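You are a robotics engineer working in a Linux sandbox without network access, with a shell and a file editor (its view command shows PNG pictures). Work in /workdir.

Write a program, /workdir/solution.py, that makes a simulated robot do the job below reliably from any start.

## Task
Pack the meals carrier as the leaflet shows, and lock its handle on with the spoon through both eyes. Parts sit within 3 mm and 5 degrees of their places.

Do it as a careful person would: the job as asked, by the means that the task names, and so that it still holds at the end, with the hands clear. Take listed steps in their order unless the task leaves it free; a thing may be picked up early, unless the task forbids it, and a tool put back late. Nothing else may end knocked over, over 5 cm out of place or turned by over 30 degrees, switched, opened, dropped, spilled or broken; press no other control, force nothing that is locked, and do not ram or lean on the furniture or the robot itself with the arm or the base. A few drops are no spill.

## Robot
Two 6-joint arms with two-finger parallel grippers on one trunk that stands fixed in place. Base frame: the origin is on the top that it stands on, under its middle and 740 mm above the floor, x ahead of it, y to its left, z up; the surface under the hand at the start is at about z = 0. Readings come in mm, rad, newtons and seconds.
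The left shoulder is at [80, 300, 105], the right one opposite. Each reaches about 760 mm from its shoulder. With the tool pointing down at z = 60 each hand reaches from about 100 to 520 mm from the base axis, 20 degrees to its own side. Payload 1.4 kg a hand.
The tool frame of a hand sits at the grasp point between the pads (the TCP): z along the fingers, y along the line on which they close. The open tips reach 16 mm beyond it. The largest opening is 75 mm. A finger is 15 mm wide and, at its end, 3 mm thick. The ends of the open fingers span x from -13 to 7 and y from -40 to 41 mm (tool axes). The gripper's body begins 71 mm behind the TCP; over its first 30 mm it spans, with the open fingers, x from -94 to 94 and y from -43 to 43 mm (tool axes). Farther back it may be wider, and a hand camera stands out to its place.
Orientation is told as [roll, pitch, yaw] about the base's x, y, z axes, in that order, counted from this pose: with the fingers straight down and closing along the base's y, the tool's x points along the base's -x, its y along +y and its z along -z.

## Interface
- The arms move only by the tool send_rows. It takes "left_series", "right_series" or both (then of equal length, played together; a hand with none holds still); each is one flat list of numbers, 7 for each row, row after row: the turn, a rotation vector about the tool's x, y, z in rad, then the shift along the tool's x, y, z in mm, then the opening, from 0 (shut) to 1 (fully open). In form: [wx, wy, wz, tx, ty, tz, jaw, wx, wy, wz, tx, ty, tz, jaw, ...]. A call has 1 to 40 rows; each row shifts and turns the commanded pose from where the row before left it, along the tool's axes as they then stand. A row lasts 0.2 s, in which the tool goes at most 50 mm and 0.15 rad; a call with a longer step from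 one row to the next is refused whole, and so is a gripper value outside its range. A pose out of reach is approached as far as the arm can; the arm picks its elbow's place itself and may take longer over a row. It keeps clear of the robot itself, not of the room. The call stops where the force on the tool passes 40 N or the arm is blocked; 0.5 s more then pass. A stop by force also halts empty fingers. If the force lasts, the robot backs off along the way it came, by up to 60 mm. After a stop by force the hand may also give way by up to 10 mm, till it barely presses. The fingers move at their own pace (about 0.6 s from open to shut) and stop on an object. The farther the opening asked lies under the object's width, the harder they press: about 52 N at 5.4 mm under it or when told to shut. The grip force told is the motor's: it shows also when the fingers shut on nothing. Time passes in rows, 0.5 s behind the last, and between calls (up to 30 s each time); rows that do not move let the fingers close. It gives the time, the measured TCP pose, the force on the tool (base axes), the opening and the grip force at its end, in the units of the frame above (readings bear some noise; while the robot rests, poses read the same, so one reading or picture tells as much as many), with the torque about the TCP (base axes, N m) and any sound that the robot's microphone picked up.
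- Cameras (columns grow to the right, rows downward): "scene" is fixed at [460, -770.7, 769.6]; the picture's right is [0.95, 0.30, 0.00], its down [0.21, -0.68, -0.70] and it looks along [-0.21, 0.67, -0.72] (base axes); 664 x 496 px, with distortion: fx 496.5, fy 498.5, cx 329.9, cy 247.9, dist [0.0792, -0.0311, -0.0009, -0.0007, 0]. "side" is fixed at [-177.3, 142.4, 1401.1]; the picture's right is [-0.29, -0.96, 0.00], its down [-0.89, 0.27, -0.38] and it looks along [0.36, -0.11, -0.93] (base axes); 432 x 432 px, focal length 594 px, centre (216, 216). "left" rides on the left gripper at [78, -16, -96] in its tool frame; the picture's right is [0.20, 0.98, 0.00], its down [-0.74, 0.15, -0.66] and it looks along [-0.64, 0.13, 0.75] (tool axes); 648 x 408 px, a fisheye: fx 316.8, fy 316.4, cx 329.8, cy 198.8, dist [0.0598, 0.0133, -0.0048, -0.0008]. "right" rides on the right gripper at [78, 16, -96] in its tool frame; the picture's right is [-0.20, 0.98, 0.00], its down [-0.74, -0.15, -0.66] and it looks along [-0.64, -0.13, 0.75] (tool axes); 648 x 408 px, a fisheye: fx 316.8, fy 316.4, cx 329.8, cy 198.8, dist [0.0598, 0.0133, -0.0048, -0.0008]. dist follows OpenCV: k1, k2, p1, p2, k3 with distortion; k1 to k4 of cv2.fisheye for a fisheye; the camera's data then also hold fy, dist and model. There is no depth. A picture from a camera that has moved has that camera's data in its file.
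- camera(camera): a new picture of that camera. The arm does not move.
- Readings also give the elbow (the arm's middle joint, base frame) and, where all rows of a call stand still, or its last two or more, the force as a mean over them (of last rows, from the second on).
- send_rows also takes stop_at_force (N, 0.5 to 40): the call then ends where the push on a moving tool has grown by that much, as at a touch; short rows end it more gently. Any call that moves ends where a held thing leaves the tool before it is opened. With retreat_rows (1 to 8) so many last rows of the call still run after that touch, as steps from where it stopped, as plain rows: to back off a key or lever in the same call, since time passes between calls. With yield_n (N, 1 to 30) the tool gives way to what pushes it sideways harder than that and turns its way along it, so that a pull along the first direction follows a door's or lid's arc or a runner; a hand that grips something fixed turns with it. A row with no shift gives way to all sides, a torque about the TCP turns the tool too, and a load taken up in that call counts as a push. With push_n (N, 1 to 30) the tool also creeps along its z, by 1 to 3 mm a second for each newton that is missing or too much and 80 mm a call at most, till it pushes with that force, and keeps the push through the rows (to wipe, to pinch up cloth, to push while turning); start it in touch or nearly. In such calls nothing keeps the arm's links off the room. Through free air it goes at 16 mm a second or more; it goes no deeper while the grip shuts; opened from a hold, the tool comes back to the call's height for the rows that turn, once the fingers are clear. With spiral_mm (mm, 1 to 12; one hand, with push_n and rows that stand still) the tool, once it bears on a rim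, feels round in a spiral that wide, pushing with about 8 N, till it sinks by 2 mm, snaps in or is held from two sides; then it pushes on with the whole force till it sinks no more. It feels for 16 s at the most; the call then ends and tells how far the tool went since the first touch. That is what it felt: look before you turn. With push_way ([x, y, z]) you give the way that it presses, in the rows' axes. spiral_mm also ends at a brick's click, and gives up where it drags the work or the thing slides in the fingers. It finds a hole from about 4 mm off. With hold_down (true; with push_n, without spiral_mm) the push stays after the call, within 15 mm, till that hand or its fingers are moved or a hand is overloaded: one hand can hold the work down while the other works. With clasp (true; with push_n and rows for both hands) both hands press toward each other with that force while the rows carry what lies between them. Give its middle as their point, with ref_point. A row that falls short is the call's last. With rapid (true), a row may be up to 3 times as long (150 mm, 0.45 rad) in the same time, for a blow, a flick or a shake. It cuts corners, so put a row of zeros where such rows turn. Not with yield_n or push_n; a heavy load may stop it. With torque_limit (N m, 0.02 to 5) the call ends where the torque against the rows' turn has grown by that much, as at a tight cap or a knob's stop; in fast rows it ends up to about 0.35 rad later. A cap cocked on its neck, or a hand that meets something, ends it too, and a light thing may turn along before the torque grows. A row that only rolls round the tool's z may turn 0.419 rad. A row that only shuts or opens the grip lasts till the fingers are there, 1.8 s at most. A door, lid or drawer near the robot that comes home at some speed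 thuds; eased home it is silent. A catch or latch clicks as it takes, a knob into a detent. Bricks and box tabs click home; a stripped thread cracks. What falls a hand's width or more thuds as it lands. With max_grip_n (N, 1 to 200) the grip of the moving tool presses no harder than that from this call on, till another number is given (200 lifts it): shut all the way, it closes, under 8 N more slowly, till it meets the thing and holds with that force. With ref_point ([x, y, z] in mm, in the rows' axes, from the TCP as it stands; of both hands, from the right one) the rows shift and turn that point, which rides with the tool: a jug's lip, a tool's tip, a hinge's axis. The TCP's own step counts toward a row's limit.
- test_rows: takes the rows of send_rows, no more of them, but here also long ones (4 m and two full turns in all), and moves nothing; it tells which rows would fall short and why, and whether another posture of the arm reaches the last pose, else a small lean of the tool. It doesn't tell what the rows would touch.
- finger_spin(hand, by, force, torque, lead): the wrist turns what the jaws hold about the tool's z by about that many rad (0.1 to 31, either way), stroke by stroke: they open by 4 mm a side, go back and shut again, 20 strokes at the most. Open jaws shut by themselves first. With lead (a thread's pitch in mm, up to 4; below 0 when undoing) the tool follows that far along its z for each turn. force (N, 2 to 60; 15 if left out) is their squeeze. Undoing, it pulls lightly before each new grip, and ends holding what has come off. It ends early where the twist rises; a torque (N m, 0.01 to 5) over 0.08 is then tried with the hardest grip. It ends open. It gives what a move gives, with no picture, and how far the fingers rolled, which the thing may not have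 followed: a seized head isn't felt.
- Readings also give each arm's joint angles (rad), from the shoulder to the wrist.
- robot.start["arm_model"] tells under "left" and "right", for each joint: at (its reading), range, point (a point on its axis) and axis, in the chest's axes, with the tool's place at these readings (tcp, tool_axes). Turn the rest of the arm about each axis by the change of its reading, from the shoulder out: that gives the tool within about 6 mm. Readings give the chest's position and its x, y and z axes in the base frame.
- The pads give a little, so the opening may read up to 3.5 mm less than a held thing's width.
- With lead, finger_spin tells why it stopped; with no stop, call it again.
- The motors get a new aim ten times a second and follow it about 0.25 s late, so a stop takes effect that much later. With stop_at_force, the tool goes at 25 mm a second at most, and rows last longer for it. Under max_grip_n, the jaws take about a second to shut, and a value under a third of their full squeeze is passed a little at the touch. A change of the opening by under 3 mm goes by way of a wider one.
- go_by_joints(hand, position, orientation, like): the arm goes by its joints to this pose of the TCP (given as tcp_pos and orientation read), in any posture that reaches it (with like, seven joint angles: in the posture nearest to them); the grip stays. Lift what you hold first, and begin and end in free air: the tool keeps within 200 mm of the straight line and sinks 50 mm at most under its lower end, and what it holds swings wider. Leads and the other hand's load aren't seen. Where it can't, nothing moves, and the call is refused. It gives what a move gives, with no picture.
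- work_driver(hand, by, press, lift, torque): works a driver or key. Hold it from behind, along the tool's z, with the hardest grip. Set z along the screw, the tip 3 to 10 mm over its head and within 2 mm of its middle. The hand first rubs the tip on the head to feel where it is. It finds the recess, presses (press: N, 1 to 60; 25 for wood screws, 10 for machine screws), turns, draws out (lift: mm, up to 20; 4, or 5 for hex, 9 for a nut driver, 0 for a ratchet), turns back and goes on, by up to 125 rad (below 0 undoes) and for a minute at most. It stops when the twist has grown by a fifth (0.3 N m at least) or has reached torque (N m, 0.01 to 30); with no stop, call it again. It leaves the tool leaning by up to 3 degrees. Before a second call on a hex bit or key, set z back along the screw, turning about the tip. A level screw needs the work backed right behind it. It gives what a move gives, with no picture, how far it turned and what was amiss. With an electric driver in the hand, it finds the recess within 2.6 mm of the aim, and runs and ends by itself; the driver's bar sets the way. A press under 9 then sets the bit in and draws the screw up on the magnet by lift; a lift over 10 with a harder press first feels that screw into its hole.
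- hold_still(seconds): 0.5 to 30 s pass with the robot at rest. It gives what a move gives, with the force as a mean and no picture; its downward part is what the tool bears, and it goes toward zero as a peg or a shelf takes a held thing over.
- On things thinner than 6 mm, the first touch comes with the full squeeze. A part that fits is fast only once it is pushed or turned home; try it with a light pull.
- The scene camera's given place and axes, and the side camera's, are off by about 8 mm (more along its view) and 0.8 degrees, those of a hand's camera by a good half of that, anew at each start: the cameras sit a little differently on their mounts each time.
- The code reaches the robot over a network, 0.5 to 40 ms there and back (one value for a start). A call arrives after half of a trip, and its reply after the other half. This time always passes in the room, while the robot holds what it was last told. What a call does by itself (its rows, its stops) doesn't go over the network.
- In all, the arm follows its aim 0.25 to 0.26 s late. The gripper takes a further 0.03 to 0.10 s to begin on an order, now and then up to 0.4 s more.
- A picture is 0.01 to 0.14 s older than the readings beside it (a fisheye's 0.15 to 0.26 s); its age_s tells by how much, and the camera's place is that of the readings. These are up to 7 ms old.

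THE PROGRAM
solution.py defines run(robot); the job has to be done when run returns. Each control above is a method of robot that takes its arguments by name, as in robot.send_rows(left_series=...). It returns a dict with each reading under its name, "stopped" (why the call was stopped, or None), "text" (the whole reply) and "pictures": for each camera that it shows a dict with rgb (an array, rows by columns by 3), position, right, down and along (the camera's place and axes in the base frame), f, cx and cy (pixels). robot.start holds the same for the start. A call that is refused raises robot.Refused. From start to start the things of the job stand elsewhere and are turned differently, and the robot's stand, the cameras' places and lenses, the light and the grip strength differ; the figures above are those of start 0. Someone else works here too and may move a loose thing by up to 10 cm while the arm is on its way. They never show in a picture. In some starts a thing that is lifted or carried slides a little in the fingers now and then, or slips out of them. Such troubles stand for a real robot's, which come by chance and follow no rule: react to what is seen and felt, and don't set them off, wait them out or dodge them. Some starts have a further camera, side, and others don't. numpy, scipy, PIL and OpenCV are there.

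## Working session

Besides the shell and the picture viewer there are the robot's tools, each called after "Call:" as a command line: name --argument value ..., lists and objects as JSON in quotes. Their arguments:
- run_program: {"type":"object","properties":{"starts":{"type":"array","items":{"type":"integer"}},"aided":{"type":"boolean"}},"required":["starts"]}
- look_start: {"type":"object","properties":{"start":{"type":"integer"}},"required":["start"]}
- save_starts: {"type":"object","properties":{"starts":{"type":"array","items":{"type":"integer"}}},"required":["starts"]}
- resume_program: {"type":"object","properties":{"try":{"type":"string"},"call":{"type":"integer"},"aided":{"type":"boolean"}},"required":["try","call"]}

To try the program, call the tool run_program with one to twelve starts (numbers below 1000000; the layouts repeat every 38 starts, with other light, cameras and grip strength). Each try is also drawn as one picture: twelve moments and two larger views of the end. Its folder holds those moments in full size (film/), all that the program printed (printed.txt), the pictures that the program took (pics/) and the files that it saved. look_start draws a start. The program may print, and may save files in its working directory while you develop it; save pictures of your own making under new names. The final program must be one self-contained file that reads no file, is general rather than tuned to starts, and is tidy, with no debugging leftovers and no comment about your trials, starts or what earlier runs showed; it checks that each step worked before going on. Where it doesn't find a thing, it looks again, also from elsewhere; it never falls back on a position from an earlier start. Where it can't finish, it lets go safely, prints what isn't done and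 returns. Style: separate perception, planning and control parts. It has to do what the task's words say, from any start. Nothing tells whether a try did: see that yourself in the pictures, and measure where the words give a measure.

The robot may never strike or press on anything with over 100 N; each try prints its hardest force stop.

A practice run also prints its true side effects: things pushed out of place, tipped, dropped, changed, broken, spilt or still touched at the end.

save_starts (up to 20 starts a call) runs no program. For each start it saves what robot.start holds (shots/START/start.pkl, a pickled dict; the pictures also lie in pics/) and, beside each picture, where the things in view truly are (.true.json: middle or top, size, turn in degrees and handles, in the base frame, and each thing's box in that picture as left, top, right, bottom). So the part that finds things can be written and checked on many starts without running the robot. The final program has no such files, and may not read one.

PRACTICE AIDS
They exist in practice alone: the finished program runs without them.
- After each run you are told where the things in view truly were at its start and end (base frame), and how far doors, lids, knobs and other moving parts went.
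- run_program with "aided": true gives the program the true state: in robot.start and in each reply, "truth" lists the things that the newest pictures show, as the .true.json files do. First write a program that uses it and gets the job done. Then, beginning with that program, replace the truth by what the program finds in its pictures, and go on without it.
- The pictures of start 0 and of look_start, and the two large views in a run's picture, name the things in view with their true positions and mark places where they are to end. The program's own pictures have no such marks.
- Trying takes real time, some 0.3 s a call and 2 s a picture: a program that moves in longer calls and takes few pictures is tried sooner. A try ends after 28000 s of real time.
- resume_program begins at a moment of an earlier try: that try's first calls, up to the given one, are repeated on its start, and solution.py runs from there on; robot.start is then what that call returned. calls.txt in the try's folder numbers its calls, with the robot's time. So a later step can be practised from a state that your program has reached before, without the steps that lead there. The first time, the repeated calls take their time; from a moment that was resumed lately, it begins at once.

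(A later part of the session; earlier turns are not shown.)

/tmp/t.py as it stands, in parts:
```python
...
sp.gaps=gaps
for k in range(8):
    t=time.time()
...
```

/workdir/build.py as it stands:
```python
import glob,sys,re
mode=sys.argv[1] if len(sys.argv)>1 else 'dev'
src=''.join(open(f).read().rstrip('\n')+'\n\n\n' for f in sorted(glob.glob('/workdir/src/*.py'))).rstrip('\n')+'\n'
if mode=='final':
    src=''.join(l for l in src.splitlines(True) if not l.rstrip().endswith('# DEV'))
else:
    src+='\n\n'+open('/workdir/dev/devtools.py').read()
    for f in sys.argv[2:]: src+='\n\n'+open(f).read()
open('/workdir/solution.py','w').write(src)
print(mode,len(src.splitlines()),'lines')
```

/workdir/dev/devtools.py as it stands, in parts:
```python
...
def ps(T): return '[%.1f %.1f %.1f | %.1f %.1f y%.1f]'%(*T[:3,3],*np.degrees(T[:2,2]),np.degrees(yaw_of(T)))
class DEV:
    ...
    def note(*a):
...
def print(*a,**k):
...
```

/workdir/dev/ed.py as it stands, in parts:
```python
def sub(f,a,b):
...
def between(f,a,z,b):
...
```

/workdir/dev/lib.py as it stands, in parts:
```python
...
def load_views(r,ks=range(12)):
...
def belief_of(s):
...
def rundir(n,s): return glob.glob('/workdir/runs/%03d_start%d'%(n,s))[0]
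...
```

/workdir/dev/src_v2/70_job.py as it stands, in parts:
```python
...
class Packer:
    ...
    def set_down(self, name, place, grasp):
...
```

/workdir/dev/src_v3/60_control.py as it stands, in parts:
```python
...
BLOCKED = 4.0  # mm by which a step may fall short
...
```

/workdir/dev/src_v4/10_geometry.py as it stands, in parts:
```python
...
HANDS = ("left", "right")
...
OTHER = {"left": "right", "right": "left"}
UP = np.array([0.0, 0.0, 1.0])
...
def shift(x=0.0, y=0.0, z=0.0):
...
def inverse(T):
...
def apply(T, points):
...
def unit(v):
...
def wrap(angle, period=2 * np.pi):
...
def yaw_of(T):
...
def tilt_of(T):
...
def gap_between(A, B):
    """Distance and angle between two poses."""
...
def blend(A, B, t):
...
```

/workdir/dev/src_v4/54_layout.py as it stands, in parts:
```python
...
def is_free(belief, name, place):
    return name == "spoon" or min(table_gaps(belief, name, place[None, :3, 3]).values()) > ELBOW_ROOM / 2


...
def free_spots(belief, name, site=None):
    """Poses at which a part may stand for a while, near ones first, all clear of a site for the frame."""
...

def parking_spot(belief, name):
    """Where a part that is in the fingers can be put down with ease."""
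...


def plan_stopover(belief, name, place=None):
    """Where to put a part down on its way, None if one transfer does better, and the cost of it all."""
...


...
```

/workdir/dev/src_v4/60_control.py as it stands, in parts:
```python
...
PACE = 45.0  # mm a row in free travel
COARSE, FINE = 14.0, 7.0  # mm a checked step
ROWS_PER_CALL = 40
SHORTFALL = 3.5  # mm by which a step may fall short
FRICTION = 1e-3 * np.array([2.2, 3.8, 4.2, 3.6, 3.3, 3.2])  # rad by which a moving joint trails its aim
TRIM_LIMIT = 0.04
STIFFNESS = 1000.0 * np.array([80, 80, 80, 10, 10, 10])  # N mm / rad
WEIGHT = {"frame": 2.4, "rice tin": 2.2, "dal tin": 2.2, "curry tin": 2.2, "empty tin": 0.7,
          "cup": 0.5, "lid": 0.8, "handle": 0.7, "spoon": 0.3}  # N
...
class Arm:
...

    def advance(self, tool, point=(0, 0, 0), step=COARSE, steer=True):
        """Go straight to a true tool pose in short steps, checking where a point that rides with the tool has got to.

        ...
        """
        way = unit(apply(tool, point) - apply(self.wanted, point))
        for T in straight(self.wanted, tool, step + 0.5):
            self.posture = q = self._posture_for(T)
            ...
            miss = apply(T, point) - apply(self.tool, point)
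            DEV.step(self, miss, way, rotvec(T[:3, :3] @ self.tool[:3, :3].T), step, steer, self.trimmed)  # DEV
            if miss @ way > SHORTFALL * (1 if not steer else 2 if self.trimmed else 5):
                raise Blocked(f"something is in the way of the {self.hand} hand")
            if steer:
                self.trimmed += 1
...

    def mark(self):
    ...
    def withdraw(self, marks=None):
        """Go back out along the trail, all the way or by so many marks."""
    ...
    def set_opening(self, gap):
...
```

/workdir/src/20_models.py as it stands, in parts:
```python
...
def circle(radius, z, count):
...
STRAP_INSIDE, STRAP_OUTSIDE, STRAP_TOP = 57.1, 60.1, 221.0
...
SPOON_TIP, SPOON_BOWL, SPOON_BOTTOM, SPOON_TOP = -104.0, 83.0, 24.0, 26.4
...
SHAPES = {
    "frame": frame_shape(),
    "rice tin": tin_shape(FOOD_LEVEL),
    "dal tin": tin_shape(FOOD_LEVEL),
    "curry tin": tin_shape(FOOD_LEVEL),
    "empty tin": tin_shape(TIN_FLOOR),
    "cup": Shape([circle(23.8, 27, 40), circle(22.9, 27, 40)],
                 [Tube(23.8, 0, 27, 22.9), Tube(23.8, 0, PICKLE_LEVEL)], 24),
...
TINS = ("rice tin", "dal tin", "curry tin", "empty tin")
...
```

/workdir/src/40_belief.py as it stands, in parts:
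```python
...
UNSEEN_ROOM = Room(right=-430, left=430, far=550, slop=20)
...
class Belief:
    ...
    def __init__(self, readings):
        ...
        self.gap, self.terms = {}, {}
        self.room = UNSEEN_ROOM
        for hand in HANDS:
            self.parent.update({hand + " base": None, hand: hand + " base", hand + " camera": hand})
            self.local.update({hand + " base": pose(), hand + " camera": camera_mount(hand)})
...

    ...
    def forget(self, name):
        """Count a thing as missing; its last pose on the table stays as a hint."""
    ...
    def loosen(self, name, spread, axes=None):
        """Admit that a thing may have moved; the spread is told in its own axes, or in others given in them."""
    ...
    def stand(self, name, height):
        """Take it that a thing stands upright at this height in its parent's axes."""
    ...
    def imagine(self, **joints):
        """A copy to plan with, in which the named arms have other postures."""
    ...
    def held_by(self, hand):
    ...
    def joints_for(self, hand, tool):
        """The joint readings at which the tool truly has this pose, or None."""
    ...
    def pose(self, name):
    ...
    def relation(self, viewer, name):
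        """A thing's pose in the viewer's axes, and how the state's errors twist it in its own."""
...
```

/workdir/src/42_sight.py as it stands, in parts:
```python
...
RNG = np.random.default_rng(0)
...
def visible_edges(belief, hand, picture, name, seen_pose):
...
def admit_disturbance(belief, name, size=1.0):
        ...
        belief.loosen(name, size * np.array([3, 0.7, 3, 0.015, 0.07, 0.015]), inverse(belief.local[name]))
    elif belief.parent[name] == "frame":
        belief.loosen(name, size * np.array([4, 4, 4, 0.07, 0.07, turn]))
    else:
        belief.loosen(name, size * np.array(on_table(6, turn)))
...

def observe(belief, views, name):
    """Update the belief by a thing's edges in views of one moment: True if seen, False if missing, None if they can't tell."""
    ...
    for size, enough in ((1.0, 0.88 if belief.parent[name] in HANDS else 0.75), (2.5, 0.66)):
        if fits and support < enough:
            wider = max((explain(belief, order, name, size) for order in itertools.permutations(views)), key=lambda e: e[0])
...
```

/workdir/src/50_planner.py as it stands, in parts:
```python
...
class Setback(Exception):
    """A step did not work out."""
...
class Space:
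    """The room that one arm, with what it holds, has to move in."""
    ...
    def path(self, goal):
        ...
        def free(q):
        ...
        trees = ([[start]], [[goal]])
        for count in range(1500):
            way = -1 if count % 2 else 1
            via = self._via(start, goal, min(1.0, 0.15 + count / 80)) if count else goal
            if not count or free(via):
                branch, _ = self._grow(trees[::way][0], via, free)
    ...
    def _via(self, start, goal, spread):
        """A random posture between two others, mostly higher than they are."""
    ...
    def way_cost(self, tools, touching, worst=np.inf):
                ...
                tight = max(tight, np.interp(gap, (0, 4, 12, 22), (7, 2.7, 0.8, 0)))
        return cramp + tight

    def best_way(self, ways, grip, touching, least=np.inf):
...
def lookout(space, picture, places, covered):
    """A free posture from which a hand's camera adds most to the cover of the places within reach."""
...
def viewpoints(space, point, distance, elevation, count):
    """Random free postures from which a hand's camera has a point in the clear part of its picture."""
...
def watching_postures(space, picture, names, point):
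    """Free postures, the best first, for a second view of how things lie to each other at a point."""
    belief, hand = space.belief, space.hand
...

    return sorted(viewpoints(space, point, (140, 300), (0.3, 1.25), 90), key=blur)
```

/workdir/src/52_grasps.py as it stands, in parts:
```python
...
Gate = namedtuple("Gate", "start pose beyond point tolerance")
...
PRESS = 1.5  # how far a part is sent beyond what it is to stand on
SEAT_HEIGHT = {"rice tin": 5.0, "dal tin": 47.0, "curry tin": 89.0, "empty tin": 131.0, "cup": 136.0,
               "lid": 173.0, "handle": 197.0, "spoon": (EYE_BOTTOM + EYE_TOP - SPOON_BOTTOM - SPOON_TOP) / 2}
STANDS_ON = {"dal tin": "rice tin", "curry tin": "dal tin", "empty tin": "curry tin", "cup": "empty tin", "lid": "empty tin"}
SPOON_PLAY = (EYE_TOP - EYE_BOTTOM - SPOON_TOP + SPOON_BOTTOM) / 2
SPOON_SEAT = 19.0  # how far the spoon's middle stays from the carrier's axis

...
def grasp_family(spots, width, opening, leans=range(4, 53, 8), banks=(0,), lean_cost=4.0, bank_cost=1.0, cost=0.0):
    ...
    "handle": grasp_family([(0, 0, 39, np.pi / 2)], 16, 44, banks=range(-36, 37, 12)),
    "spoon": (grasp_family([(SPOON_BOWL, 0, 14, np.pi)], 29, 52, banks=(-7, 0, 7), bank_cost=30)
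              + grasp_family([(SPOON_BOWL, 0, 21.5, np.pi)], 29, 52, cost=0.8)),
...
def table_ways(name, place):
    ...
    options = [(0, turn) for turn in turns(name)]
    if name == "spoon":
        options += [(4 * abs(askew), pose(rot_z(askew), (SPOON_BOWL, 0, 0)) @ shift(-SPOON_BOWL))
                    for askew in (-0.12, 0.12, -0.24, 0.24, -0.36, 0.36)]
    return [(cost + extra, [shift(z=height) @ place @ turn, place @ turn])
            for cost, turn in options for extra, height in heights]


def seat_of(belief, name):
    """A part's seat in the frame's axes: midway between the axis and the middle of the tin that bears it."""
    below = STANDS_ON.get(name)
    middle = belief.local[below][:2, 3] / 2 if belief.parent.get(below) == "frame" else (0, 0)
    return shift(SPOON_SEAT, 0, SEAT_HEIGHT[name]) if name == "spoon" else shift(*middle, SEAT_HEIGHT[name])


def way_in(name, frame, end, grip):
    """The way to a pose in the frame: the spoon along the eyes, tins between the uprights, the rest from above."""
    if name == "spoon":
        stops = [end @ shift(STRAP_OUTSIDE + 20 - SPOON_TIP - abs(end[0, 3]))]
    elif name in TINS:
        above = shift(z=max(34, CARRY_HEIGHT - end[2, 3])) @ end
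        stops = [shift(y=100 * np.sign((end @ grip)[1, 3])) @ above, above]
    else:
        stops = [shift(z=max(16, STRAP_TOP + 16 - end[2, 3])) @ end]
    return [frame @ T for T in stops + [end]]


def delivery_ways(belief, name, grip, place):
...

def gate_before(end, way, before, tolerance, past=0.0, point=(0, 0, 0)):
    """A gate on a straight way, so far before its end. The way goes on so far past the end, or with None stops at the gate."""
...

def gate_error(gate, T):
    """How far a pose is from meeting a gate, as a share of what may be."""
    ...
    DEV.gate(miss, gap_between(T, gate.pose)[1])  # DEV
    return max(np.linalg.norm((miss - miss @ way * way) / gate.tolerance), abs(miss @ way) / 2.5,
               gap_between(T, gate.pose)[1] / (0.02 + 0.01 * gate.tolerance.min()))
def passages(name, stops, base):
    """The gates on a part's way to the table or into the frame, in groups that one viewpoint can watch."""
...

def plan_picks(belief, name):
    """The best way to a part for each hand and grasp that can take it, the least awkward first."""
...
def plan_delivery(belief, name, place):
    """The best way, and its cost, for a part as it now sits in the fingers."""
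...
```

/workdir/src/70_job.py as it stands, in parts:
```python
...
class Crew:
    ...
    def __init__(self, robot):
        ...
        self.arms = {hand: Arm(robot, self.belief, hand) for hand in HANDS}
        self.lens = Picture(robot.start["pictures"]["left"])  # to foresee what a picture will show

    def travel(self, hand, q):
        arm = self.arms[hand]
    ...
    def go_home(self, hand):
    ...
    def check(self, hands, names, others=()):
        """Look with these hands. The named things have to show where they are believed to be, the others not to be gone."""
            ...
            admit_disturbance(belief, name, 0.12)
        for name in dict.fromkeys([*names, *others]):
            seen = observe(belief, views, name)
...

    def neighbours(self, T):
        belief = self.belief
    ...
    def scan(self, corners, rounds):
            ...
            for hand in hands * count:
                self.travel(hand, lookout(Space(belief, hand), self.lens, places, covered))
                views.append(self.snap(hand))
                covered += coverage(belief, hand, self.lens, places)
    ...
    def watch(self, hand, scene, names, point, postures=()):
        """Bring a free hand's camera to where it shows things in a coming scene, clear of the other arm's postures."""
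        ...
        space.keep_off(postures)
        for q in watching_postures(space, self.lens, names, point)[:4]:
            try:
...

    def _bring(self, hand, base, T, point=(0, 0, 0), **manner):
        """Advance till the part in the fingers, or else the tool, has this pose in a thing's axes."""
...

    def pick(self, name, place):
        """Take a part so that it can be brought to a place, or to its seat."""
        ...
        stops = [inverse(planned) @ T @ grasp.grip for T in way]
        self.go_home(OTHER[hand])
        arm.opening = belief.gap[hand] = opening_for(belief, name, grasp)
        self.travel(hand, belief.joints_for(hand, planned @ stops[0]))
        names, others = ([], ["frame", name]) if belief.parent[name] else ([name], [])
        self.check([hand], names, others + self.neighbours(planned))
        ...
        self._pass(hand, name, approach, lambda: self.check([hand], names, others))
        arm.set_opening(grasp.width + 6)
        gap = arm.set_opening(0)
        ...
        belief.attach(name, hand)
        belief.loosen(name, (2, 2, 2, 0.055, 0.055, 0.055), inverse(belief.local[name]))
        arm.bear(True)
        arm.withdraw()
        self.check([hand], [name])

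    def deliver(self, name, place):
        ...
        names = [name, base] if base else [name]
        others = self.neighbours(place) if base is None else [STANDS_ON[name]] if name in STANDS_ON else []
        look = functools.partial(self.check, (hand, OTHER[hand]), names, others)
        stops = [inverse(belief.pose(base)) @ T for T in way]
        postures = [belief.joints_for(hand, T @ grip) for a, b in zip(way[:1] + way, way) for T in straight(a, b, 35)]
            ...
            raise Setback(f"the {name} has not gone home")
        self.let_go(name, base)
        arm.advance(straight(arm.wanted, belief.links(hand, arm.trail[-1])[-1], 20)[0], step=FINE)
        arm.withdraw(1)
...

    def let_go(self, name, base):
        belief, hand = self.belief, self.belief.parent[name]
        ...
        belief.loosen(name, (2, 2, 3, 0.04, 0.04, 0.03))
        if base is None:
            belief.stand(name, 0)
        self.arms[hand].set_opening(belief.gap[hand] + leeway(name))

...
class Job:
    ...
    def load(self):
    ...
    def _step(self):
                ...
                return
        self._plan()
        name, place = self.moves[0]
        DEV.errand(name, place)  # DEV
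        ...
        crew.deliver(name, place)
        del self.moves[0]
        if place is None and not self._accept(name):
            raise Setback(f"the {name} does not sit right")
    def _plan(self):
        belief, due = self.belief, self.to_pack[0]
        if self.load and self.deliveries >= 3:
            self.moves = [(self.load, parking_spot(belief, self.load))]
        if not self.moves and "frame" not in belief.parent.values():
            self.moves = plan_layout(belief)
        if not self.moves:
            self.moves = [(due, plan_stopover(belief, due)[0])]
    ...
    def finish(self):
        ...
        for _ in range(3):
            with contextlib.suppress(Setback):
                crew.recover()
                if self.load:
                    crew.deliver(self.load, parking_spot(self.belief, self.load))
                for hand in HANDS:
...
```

```bash
cd /workdir && export OMP_NUM_THREADS=1 OPENBLAS_NUM_THREADS=1 && cat > /tmp/e.py <<'E'
exec(open('/workdir/dev/ed.py').read())
f='src/50_planner.py'
between(f,'            via = self._via(','            if not count or free','''            if count % 4 < 2:
                via = self._via(start, goal, min(1.0, 0.15 + count / 80)) if count else goal
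            else:
                end = trees[::way][0][RNG.integers(len(trees[::way][0]))][-1]
                via = self._via(end, end, 0.6)
''')
sub(f,'range(1500)','range(2500)')
E
python /tmp/e.py; sed -i 's/for k in range(8)/for k in range(14)/; s/print(len(P),.*/print(len(P),end=" ")/' /tmp/t.py; python /tmp/t.py | tail -15
```

```text
87 2.3862836360931396
69 1.557293176651001
66 2.0495054721832275
69 0.8048274517059326
72 1.6155264377593994
75 1.3833353519439697
73 1.8975465297698975
70 1.8843955993652344
79 2.326730728149414
79 2.9298555850982666
73 0.9329617023468018
70 1.2476427555084229
78 1.8517136573791504
79 2.9020509719848633
[-0.01 -0.3   1.31  1.29  1.57 -0.  ]
```

```bash
cd /workdir && export OMP_NUM_THREADS=1 OPENBLAS_NUM_THREADS=1 && cat > /tmp/e.py <<'E'
exec(open('/workdir/dev/ed.py').read())
# ---- control
f='src/60_control.py'
sub(f,'''COARSE, FINE = 14.0, 7.0  # mm a checked step
ROWS_PER_CALL = 40
SHORTFALL = 3.5  # mm by which a step may fall short
''','''ROWS_PER_CALL = 40
# Checked steps: their length, whether each miss trims the command, and by how much one may fall short.
# Where the hand or its load may touch, trimming would build up force.
Manner = namedtuple("Manner", "step steer shortfall")
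BRISK, CREEP, PUSH, BACK = Manner(14, True, 8), Manner(7, True, 7), Manner(9.5, False, 4.2), Manner(14, False, 10)
''')
between(f,'    def advance(','        way = unit','''    def advance(self, tool, point=(0, 0, 0), manner=BRISK):
        """Go straight to a true tool pose in short steps, checking where a point that rides with the tool has got to."""
''')
sub(f,'tool, step + 0.5)','tool, manner.step + 0.5)')
sub(f,'step, steer, self.trimmed)','manner.step, manner.steer, self.trimmed)')
sub(f,'''SHORTFALL * (1 if not steer else 2 if self.trimmed else 5)''','''manner.shortfall + (0 if self.trimmed else 10)''')
sub(f,'            if steer:','            if manner.steer:')
# ---- sight
f='src/42_sight.py'
sub(f,'''    elif belief.parent[name] == "frame":
        belief.loosen(name, size * np.array([4, 4, 4, 0.07, 0.07, turn]))
''','''    elif belief.parent[name] == "frame":
        belief.loosen(name, size * np.array([4, 1, 0, 0, 0, 0.01] if name == "spoon" else [4, 4, 4, 0.07, 0.07, turn]))
''')
sub(f,'def observe(belief, views, name):','def observe(belief, views, name, loose=True):')
sub(f,'        if fits and support < enough:','        if loose and fits and support < enough:')
# ---- models
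sub('src/20_models.py','circle(23.8, 27, 40), circle(22.9, 27, 40)','circle(23.8, 27, 52), circle(22.9, 27, 52)')
# ---- belief
sub('src/40_belief.py','''        self.room = UNSEEN_ROOM
        for''','''        self.room = UNSEEN_ROOM
        self.tried = []  # hands and postures at which the step under way has been tried
        for''')
# ---- planner
f='src/50_planner.py'
sub(f,'''        return cramp + tight
''','''        end = self.belief.joints_for(self.hand, tools[-1])
        return cramp + tight + sum(np.exp(-np.sum((q - end) ** 2) / 0.05) for hand, q in self.belief.tried if hand == self.hand)
''')
sub(f,'''    return sorted(viewpoints(space, point, (140, 300), (0.3, 1.25), 90), key=blur)''','''    # From above, the spoon melts into the handle's plate; from the side it stands free.
    level = viewpoints(space, point, (130, 300), (-0.02, 0.12), 60) if belief.held_by(OTHER[hand]) == "spoon" else []
    return sorted(level, key=blur)[:3] + sorted(viewpoints(space, point, (140, 300), (0.3, 1.25), 90 - len(level)), key=blur)[:4]''')
sub(f,'"""Free postures, the best first, for','"""A few free postures, the best first, for')
# ---- grasps
f='src/52_grasps.py'
sub(f,'''STANDS_ON = {"dal tin": "rice tin", "curry tin": "dal tin", "empty tin": "curry tin", "cup": "empty tin", "lid": "empty tin"}
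''','''STANDS_ON = {"dal tin": "rice tin", "curry tin": "dal tin", "empty tin": "curry tin", "cup": "empty tin", "lid": "empty tin"}
LANDMARKS = {**{name: [below] for name, below in STANDS_ON.items()}, "rice tin": [], "handle": ["lid"], "spoon": ["lid", "handle"]}
''')
between(f,'    "spoon": (grasp_family','}\n','''    "spoon": (grasp_family([(SPOON_BOWL, 0, 14, np.pi)], 29, 52, range(-12, 53, 8), banks=(-7, 0, 7), bank_cost=50)
              + grasp_family([(SPOON_BOWL, 0, 21.5, np.pi)], 29, 52, cost=1.2)),
''')
sub(f,'(4 * abs(askew), pose','(50 * askew**2, pose')
between(f,'def gate_before','def gate_error','''def gate_before(end, way, before, tolerance, past=0.0, point=(0, 0, 0), run_up=14):
    """A gate on a straight way, so far before its end. The way goes on so far past the end, or with None stops at the gate."""
    start, at, beyond = (None if far is None else pose(p=way * far) @ end for far in (-before - run_up, -before, past))
    return Gate(start, at, beyond, np.array(point, float), np.array(tolerance))


def regate(gate, blocks):
    """Where a level way was blocked in spite of the pictures, it is tried higher and lower in turn."""
    way = unit((gate.pose - gate.start)[:3, 3])
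    lift = shift(z=(0, 1.5, -1.5, 3, -3)[blocks % 5] * (1 - abs(way[2])))
    return gate._replace(start=lift @ gate.start, pose=lift @ gate.pose, beyond=lift @ gate.beyond)


''')
sub(f,'gate.tolerance), abs(miss @ way) / 2.5,','gate.tolerance), abs(miss @ way) / 3,')
between(f,'    if name == "spoon":\n        way, tip, eye','def plan_picks','''    if name == "spoon":
        way, tip, eye = -end[:3, 0], (SPOON_TIP, 0, SPOON_TOP), (2.4, 2.4, 1.2)
        near, far = (x + 3.5 - SPOON_TIP - SPOON_SEAT for x in (STRAP_OUTSIDE, -STRAP_INSIDE))
        return [[gate_before(end, way, near, eye, 17 - near, tip, 21)],
                [gate_before(end, way, far, eye, 17 - far, tip, 21), gate_before(end, way, 7, 4.0, 0, tip, far - 24)]]
    if name in TINS:
        between = gate_before(stops[1], unit((stops[1] - stops[0])[:3, 3]), 36, (2.5, 2.5, 5))
        return [[between, gate_before(end, -UP, 8, 2.0, PRESS)]]
    over_straps = STRAP_TOP + 3 - end[2, 3]
    passing = {"cup": [], "lid": [gate_before(end, -UP, over_straps, 2.2, -21)],
               "handle": [gate_before(end, -UP, over_straps, (1.0, 2.0, 1.0), -11)]}[name]
    return [passing + [gate_before(end, -UP, 7 if name == "lid" else 4, 2.2, PRESS, run_up=7 if name == "handle" else 14)]]


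def seat_error(belief, name):
    """How far a part is from its seat in the frame, and the cup also from the middle of its tin, as a share of what may be."""
    T = belief.relation("frame", name)[0]
    middles = [(SPOON_SEAT * np.sign(T[0, 0]), 0) if name == "spoon" else (0, 0)]
    middles += [belief.local["empty tin"][:2, 3]] if name == "cup" else []
    aside = np.linalg.norm(apply(T, SPOON_TOP * UP * (name == "spoon"))[:2] - np.array(middles), axis=1).max()
    turn = wrap(yaw_of(T), np.pi) if SHAPES[name].symmetry else 0
    most_rise, most_tilt = {"spoon": (8, 0.5), "cup": (2.8, 0.085), "handle": (2.8, 0.085)}.get(name, (2.8, 0.055))
    return max(aside / 3, abs(T[2, 3] - SEAT_HEIGHT[name]) / most_rise, tilt_of(T) / most_tilt, abs(turn) / 0.085)


''')
# ---- layout
between('src/54_layout.py','def parking_spot','def plan_stopover','''def plan_parking(belief, name):
    """An easy way down to a free spot for a part that is in the fingers, or None."""
    plans = [plan_delivery(belief, name, spot) for spot in free_spots(belief, name)]
    return min(enumerate(plans), key=lambda entry: entry[1][1] + 0.05 * entry[0])[1][0] if plans else None


''')
sub('src/54_layout.py','return name == "spoon" or min(table_gaps','return min(table_gaps')
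# ---- job
f='src/70_job.py'
sub(f,'''  # to foresee what a picture will show
''','''  # to foresee what a picture will show
        self.hold = None  # how the last part lay in the fingers when they closed
''')
between(f,'        for name in dict.fromkeys([*names','    def neighbours','''        for name in sorted(dict.fromkeys([*names, *others]), key=lambda name: belief.parent[name] in HANDS):
            parent = belief.parent[name]
            seen = observe(belief, views, name, loose=name in names or parent != "frame")
            if seen is False and parent is None:
                belief.forget(name)
            if seen is False and parent != "frame" or name in names and not seen:
                raise Setback(f"the {name} does not show where it should be")

''')
sub(f,'''                self.travel(hand, lookout(Space(belief, hand), self.lens, places, covered))
''','''                with contextlib.suppress(Setback):
                    self.travel(hand, lookout(Space(belief, hand), self.lens, places, covered))
''')
sub(f,'self.lens, names, point)[:4]:','self.lens, names, point):')
between(f,'    def _bring(','    def pick(','''    def _bring(self, hand, base, T, point=(0, 0, 0), manner=BRISK):
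        """Advance till the part in the fingers, or else the tool, has this pose in a thing's axes."""
        grip = self.belief.relation(self.belief.held_by(hand) or hand, hand)[0]
        self.arms[hand].advance(self.belief.pose(base) @ T @ grip, apply(inverse(grip), point), manner)

    def _pass(self, hand, base, gate, look, arrival_error=None):
        """Creep up to a gate and go through it if the pictures show that it is met. Back off and try anew till it works."""
        belief, aim, blocks = self.belief, gate, 0
        for attempt in range(9):
            lenience = 1 + 0.07 * attempt
            self._bring(hand, base, aim.start, gate.point, BACK if attempt else BRISK)
            self._bring(hand, base, aim.pose, gate.point, CREEP)
            look()
            if gate_error(aim, belief.relation(base, belief.held_by(hand) or hand)[0]) > lenience**2:
                continue
            try:
                if gate.beyond is not None:
                    self._bring(hand, base, aim.beyond, gate.point, PUSH)
                if arrival_error is None or arrival_error() < lenience:
                    return
            except Blocked:
                DEV.note("  BLOCKED")  # DEV
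                blocks += 1
                aim = regate(gate, blocks)
        raise Setback(f"the {hand} hand does not come into line")

''')
sub(f,'''        self.go_home(OTHER[hand])
        arm.opening =''','''        belief.tried.append((hand, belief.joints_for(hand, planned @ stops[-1])))
        self.go_home(OTHER[hand])
        arm.opening =''')
between(f,'        names, others = ([], ["frame", name])','        arm.set_opening(grasp.width + 6)','''        self.check([hand], [], [name] + self.neighbours(planned))
        if np.greater(gap_between(planned, belief.pose(name)), (10, 0.12)).any():
            raise Setback(f"the {name} has moved")
        for T in stops[:-1]:
            self._bring(hand, name, T)
            arm.mark()
        approach = gate_before(stops[-1], unit((stops[-1] - stops[-2])[:3, 3]), 0, 2.0, None)
        if belief.parent[name] == "frame":
            self._pass(hand, name, approach, lambda: self.check([hand], [], ["frame", name]))
        else:
            self._bring(hand, name, blend(*stops, 0.46))
            self.check([hand], [], [name])
            self._pass(hand, name, approach, lambda: self.check([hand], [name]))
''')
sub(f,'''        belief.loosen(name, (2, 2, 2, 0.055, 0.055, 0.055), inverse(belief.local[name]))
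''','''        self.hold = belief.local[name]
        belief.loosen(name, (2, 2, 2, 0.055, 0.055, 0.055), inverse(self.hold))
''')
sub(f,'''        arm.withdraw()
        self.check([hand], [name])
''','''        arm.withdraw()
        self.check([hand], [], [name])
''')
sub(f,'''        others = self.neighbours(place) if base is None else [STANDS_ON[name]] if name in STANDS_ON else []
        look = functools.partial(self.check, (hand, OTHER[hand]), names, others)
''','''        look = functools.partial(self.check, (hand, OTHER[hand]), names, LANDMARKS[name] if base else self.neighbours(place))
''')
between(f,'        self.go_home(OTHER[hand])\n        self.travel(hand, postures[0])','        self.let_go(name, base)','''
        def arrival_error():
            look()
            DEV.note("held " + ps(belief.relation(base, name)[0]))  # DEV
            return seat_error(belief, name) / 0.58 if base else gap_between(belief.pose(name), stops[-1])[0] / 5

        belief.tried.append((hand, postures[-1]))
        self.go_home(OTHER[hand])
        self.travel(hand, postures[0])
        groups = passages(name, stops, base)
        for gates in groups:
            T = belief.pose(base) @ gates[-1].beyond
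            scene = belief.imagine(**{hand: belief.joints_for(hand, T @ grip)})
            self.watch(OTHER[hand], scene, names, apply(T, gates[-1].point), postures)
            if not arm.trail:
                look()
                self._bring(hand, base, stops[0])
            for gate in gates:
                arm.mark()
                self._pass(hand, base, gate, look, arrival_error if gate is groups[-1][-1] else None)
''')
sub(f,'20)[0], step=FINE)','20)[0], manner=CREEP)')
sub(f,'''    def let_go(self''','''    def set_down(self, name):
        """Put the part in the fingers on a free spot, by feel. If it has no way there as it lies now, it goes as it was gripped."""
        belief, hand = self.belief, self.belief.parent[name]
        arm, way = self.arms[hand], plan_parking(belief, name)
        if way is None:
            belief.local[name] = self.hold
            way = plan_parking(belief, name)
        if way is None:
            raise Setback(f"there is no place to put the {name} down")
        self.go_home(OTHER[hand])
        self.travel(hand, belief.joints_for(hand, way[0] @ inverse(belief.local[name])))
        self.check([hand], [], self.neighbours(way[-1]))
        arm.mark()
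        with contextlib.suppress(Blocked):
            self._bring(hand, None, shift(z=-PRESS) @ way[-1], manner=CREEP)
        self.let_go(name, None)
        arm.withdraw()

    def let_go(self''')
sub(f,'''        if base is None:
            belief.stand(name, 0)
''','''        if base is None or name == "spoon":
            belief.stand(name, SEAT_HEIGHT[name] - SPOON_PLAY if base else 0)
''')
sub(f,'''        self._plan()
        name, place''','''        if self.load and self.deliveries >= 3:
            crew.set_down(self.load)
            self.moves = []
        self._plan()
        name, place''')
sub(f,'''        del self.moves[0]
''','''        del self.moves[0], belief.tried[:]
''')
sub(f,'''        if self.load and self.deliveries >= 3:
            self.moves = [(self.load, parking_spot(belief, self.load))]
''','')
sub(f,'crew.deliver(self.load, parking_spot(self.belief, self.load))','crew.set_down(self.load)')
E
python /tmp/e.py; grep -n "FINE\|COARSE\|parking_spot" src/*; sed -n '/def deliver/,/def set_down/p' src/70_job.py
```

```text
    def deliver(self, name, place):
        """Bring the part in the fingers to a place on the table, or to its seat, and let go of it there."""
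        belief, hand = self.belief, self.belief.parent[name]
        arm, base, grip = self.arms[hand], "frame" if place is None else None, inverse(belief.local[name])
        way, _ = plan_delivery(belief, name, place)
        DEV.note("cost %.1f" % _)  # DEV
        if way is None or not (base or is_free(belief, name, place)):
            raise Setback(f"there is no way for the {name} as it is held")
        names = [name, base] if base else [name]
        look = functools.partial(self.check, (hand, OTHER[hand]), names, LANDMARKS[name] if base else self.neighbours(place))
        stops = [inverse(belief.pose(base)) @ T for T in way]
        postures = [belief.joints_for(hand, T @ grip) for a, b in zip(way[:1] + way, way) for T in straight(a, b, 35)]

        def arrival_error():
            look()
            DEV.note("held " + ps(belief.relation(base, name)[0]))  # DEV
            return seat_error(belief, name) / 0.58 if base else gap_between(belief.pose(name), stops[-1])[0] / 5

        belief.tried.append((hand, postures[-1]))
        self.go_home(OTHER[hand])
        self.travel(hand, postures[0])
        groups = passages(name, stops, base)
        for gates in groups:
            T = belief.pose(base) @ gates[-1].beyond
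            scene = belief.imagine(**{hand: belief.joints_for(hand, T @ grip)})
            self.watch(OTHER[hand], scene, names, apply(T, gates[-1].point), postures)
            if not arm.trail:
                look()
                self._bring(hand, base, stops[0])
            for gate in gates:
                arm.mark()
                self._pass(hand, base, gate, look, arrival_error if gate is groups[-1][-1] else None)
        self.let_go(name, base)
        arm.advance(straight(arm.wanted, belief.links(hand, arm.trail[-1])[-1], 20)[0], manner=CREEP)
        arm.withdraw(1)
        look()
        arm.withdraw()

    def set_down(self, name):
```

```bash
cd /workdir && export OMP_NUM_THREADS=1 OPENBLAS_NUM_THREADS=1 && python - <<'E'
exec(open('/workdir/dev/ed.py').read())
sub('src/70_job.py','T = belief.pose(base) @ gates[-1].beyond','T = belief.pose(base) @ (gates[0].pose if name == "spoon" else stops[-1])')
E
cat dev/sites.py; cat > /tmp/t.py <<'E'
exec(open('/workdir/dev/lib.py').read())
for st in (41,42,43,44,46,47,50):
  r=rundir(19,st);n=len(glob.glob(r+'/s*.pkl'))
  for X in (168,51):
    for k in range(100,n):
        s=pickle.load(open(r+'/s%03d.pkl'%k,'rb'))
        if s['belief']['parent'].get('spoon') in HANDS and s['hand']!=s['belief']['parent']['spoon']:
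            b=belief_of(s);T=b.relation('frame','spoon')[0]
            if abs(abs(T[0,3])-X)<4:
                (v,),_=load_views(r,[k]);p=apply(b.pose('spoon'),(-104,0,26.4));t=time.time();Q=watching_postures(Space(b,v.hand),v.picture,['spoon','frame'],p);t=time.time()-t
                o=[]
                for q in Q[:3]:
                    c=b.imagine(**{v.hand:q});C=c.pose(v.hand+' camera');e=apply(inverse(b.pose('spoon')),C[:3,3])-(-104,0,26.4)
                    o.append('%s%s'%(e.astype(int),[len(visible_edges(c,v.hand,v.picture,m,inverse(C)@c.pose(m))[0]) for m in('spoon','frame','handle')]))
                print(st,X,len(Q),*o,'%.1fs'%t);break
E
python /tmp/t.py
```

```text
from lib import *
for i in eval(sys.argv[1]):
    T=truth(i)
    if 'leaflet' not in T: T['leaflet']=dict(centre=[657,281,133],yaw=-95)
    b=true_belief(T);DEV.sites=[];t=time.time();m=plan_layout(b)
    print(i,min(DEV.sites)[1],len(DEV.sites),'%.0fs'%(time.time()-t),flush=True);pickle.dump((b.__dict__,m),open('/tmp/layout%d.pkl'%i,'wb'))
41 168 7 [  21 -153    8][89, 90, 102] [  -1 -204   12][59, 82, 105] [ -33 -237   23][59, 110, 109] 1.1s
41 51 7 [   1 -193    1][95, 107, 113] [  15 -234   25][67, 97, 100] [  -1 -242   13][84, 111, 112] 1.0s
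42 168 7 [  15 -167   13][57, 107, 109] [ -10 -204   20][74, 172, 108] [   0 -209   24][67, 114, 114] 1.9s
42 51 7 [   5 -181   16][83, 81, 105] [  22 -172   19][83, 94, 99] [ -26 -129   15][37, 67, 50] 1.9s
43 168 7 [   1 -211    8][81, 129, 112] [  -6 -174   11][71, 103, 110] [ -33 -206   24][80, 111, 106] 1.3s
43 51 7 [   1 -186   15][61, 97, 102] [  14 -207   17][86, 98, 111] [  17 -206   19][85, 97, 106] 1.1s
44 168 7 [  -1 -210   12][63, 195, 85] [   6 -216   23][68, 121, 111] [  -3 -207   17][88, 131, 114] 1.2s
44 51 7 [ -25 -183   20][64, 148, 99] [   8 -180    8][39, 95, 68] [ -13 -185   12][38, 125, 69] 1.3s
46 168 7 [  -9 -192   13][56, 153, 97] [ -20 -190   20][53, 145, 111] [ -41 -142   14][91, 48, 69] 4.1s
46 51 7 [  -1 -167   12][68, 99, 108] [  -4 -170    4][82, 100, 109] [  -8 -184    5][62, 95, 95] 3.9s
47 168 7 [   0 -199   23][83, 114, 113] [  -1 -197    2][77, 57, 69] [  -3 -213    7][75, 115, 107] 1.3s
47 51 7 [  -1 -194    2][85, 122, 113] [   4 -199   20][82, 102, 106] [  11 -181    7][65, 94, 106] 1.3s
50 168 7 [ -10 -237   18][89, 122, 115] [  28 -202   17][73, 102, 107] [ -60 -210   23][87, 132, 84] 1.2s
50 51 7 [ -11 -210   15][74, 93, 85] [ 172 -223   23][84, 110, 69] [   7 -214    7][51, 75, 72] 1.1s
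```

```bash
cd /workdir/dev && export OMP_NUM_THREADS=1 OPENBLAS_NUM_THREADS=1 && (timeout 560 python sites.py "[1,5,12,22,31,10,0]" > o1 & timeout 560 python sites.py "[2,7,23,34,11,13,18]" > o2; wait; cat o1 o2 | cut -c1-170)
```

```text
1 tot 7.1 cup(465,120,14) frame(360,30,53) [0.  1.1 1.  0.8 1.  0.2 3.6 0.5 0.4 0.6] 4 24s
5 tot 7.0 frame(310,40,45) [3.6 1.  0.9 1.1 0.2 3.  0.5 0.6 1.2] 4 23s
12 tot 17.5 frame(430,-60,53) [0.3 1.5 0.6 0.9 0.1 3.  2.2 1.4 7.4] 13 84s
22 tot 11.1 frame(285,78,-13) frame(350,80,58) [2.8 1.4 0.9 1.1 0.7 4.  0.5 0.4 4. ] 7 26s
31 tot 14.4 frame(290,100,80) [5.9 2.1 0.9 1.  0.1 3.1 0.8 0.6 5. ] 10 65s
10 tot 13.3 frame(300,120,65) [1.1 1.  1.1 2.4 0.8 3.  0.6 0.5 5.4] 9 30s
0 tot 7.6 frame(360,20,52) [0.5 1.1 0.8 1.1 0.1 3.  0.5 0.4 2.5] 4 23s
2 tot 6.6 frame(300,80,49) [0.4 1.9 0.8 1.3 0.1 3.  0.5 3.6 0.7] 4 23s
7 tot 11.3 frame(300,80,63) [4.3 1.2 0.8 0.9 0.4 3.3 0.6 1.4 3.2] 8 53s
23 tot 15.6 cup(285,-85,-41) frame(330,50,72) [0.  0.1 1.2 0.6 1.  0.2 3.  0.6 1.6 5.3] 11 60s
34 tot 14.7 frame(180,110,93) [1.1 1.7 1.  0.5 0.7 3.  0.9 0.6 6.2] 10 73s
11 tot 10.0 cup(345,236,-19) frame(310,100,78) [0.  0.1 1.2 0.9 0.9 0.2 3.3 0.6 1.3 2.8] 6 32s
13 tot 9.7 frame(390,-40,58) [0.3 1.1 0.6 1.  0.1 3.5 1.  0.8 3.3] 6 31s
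18 tot 7.7 frame(280,40,62) [0.1 1.3 0.5 0.9 0.1 3.  0.6 0.3 2.2] 5 35s
```

```bash
cd /workdir && python build.py dev && python -c "import solution"
```

```text
dev 2342 lines
```

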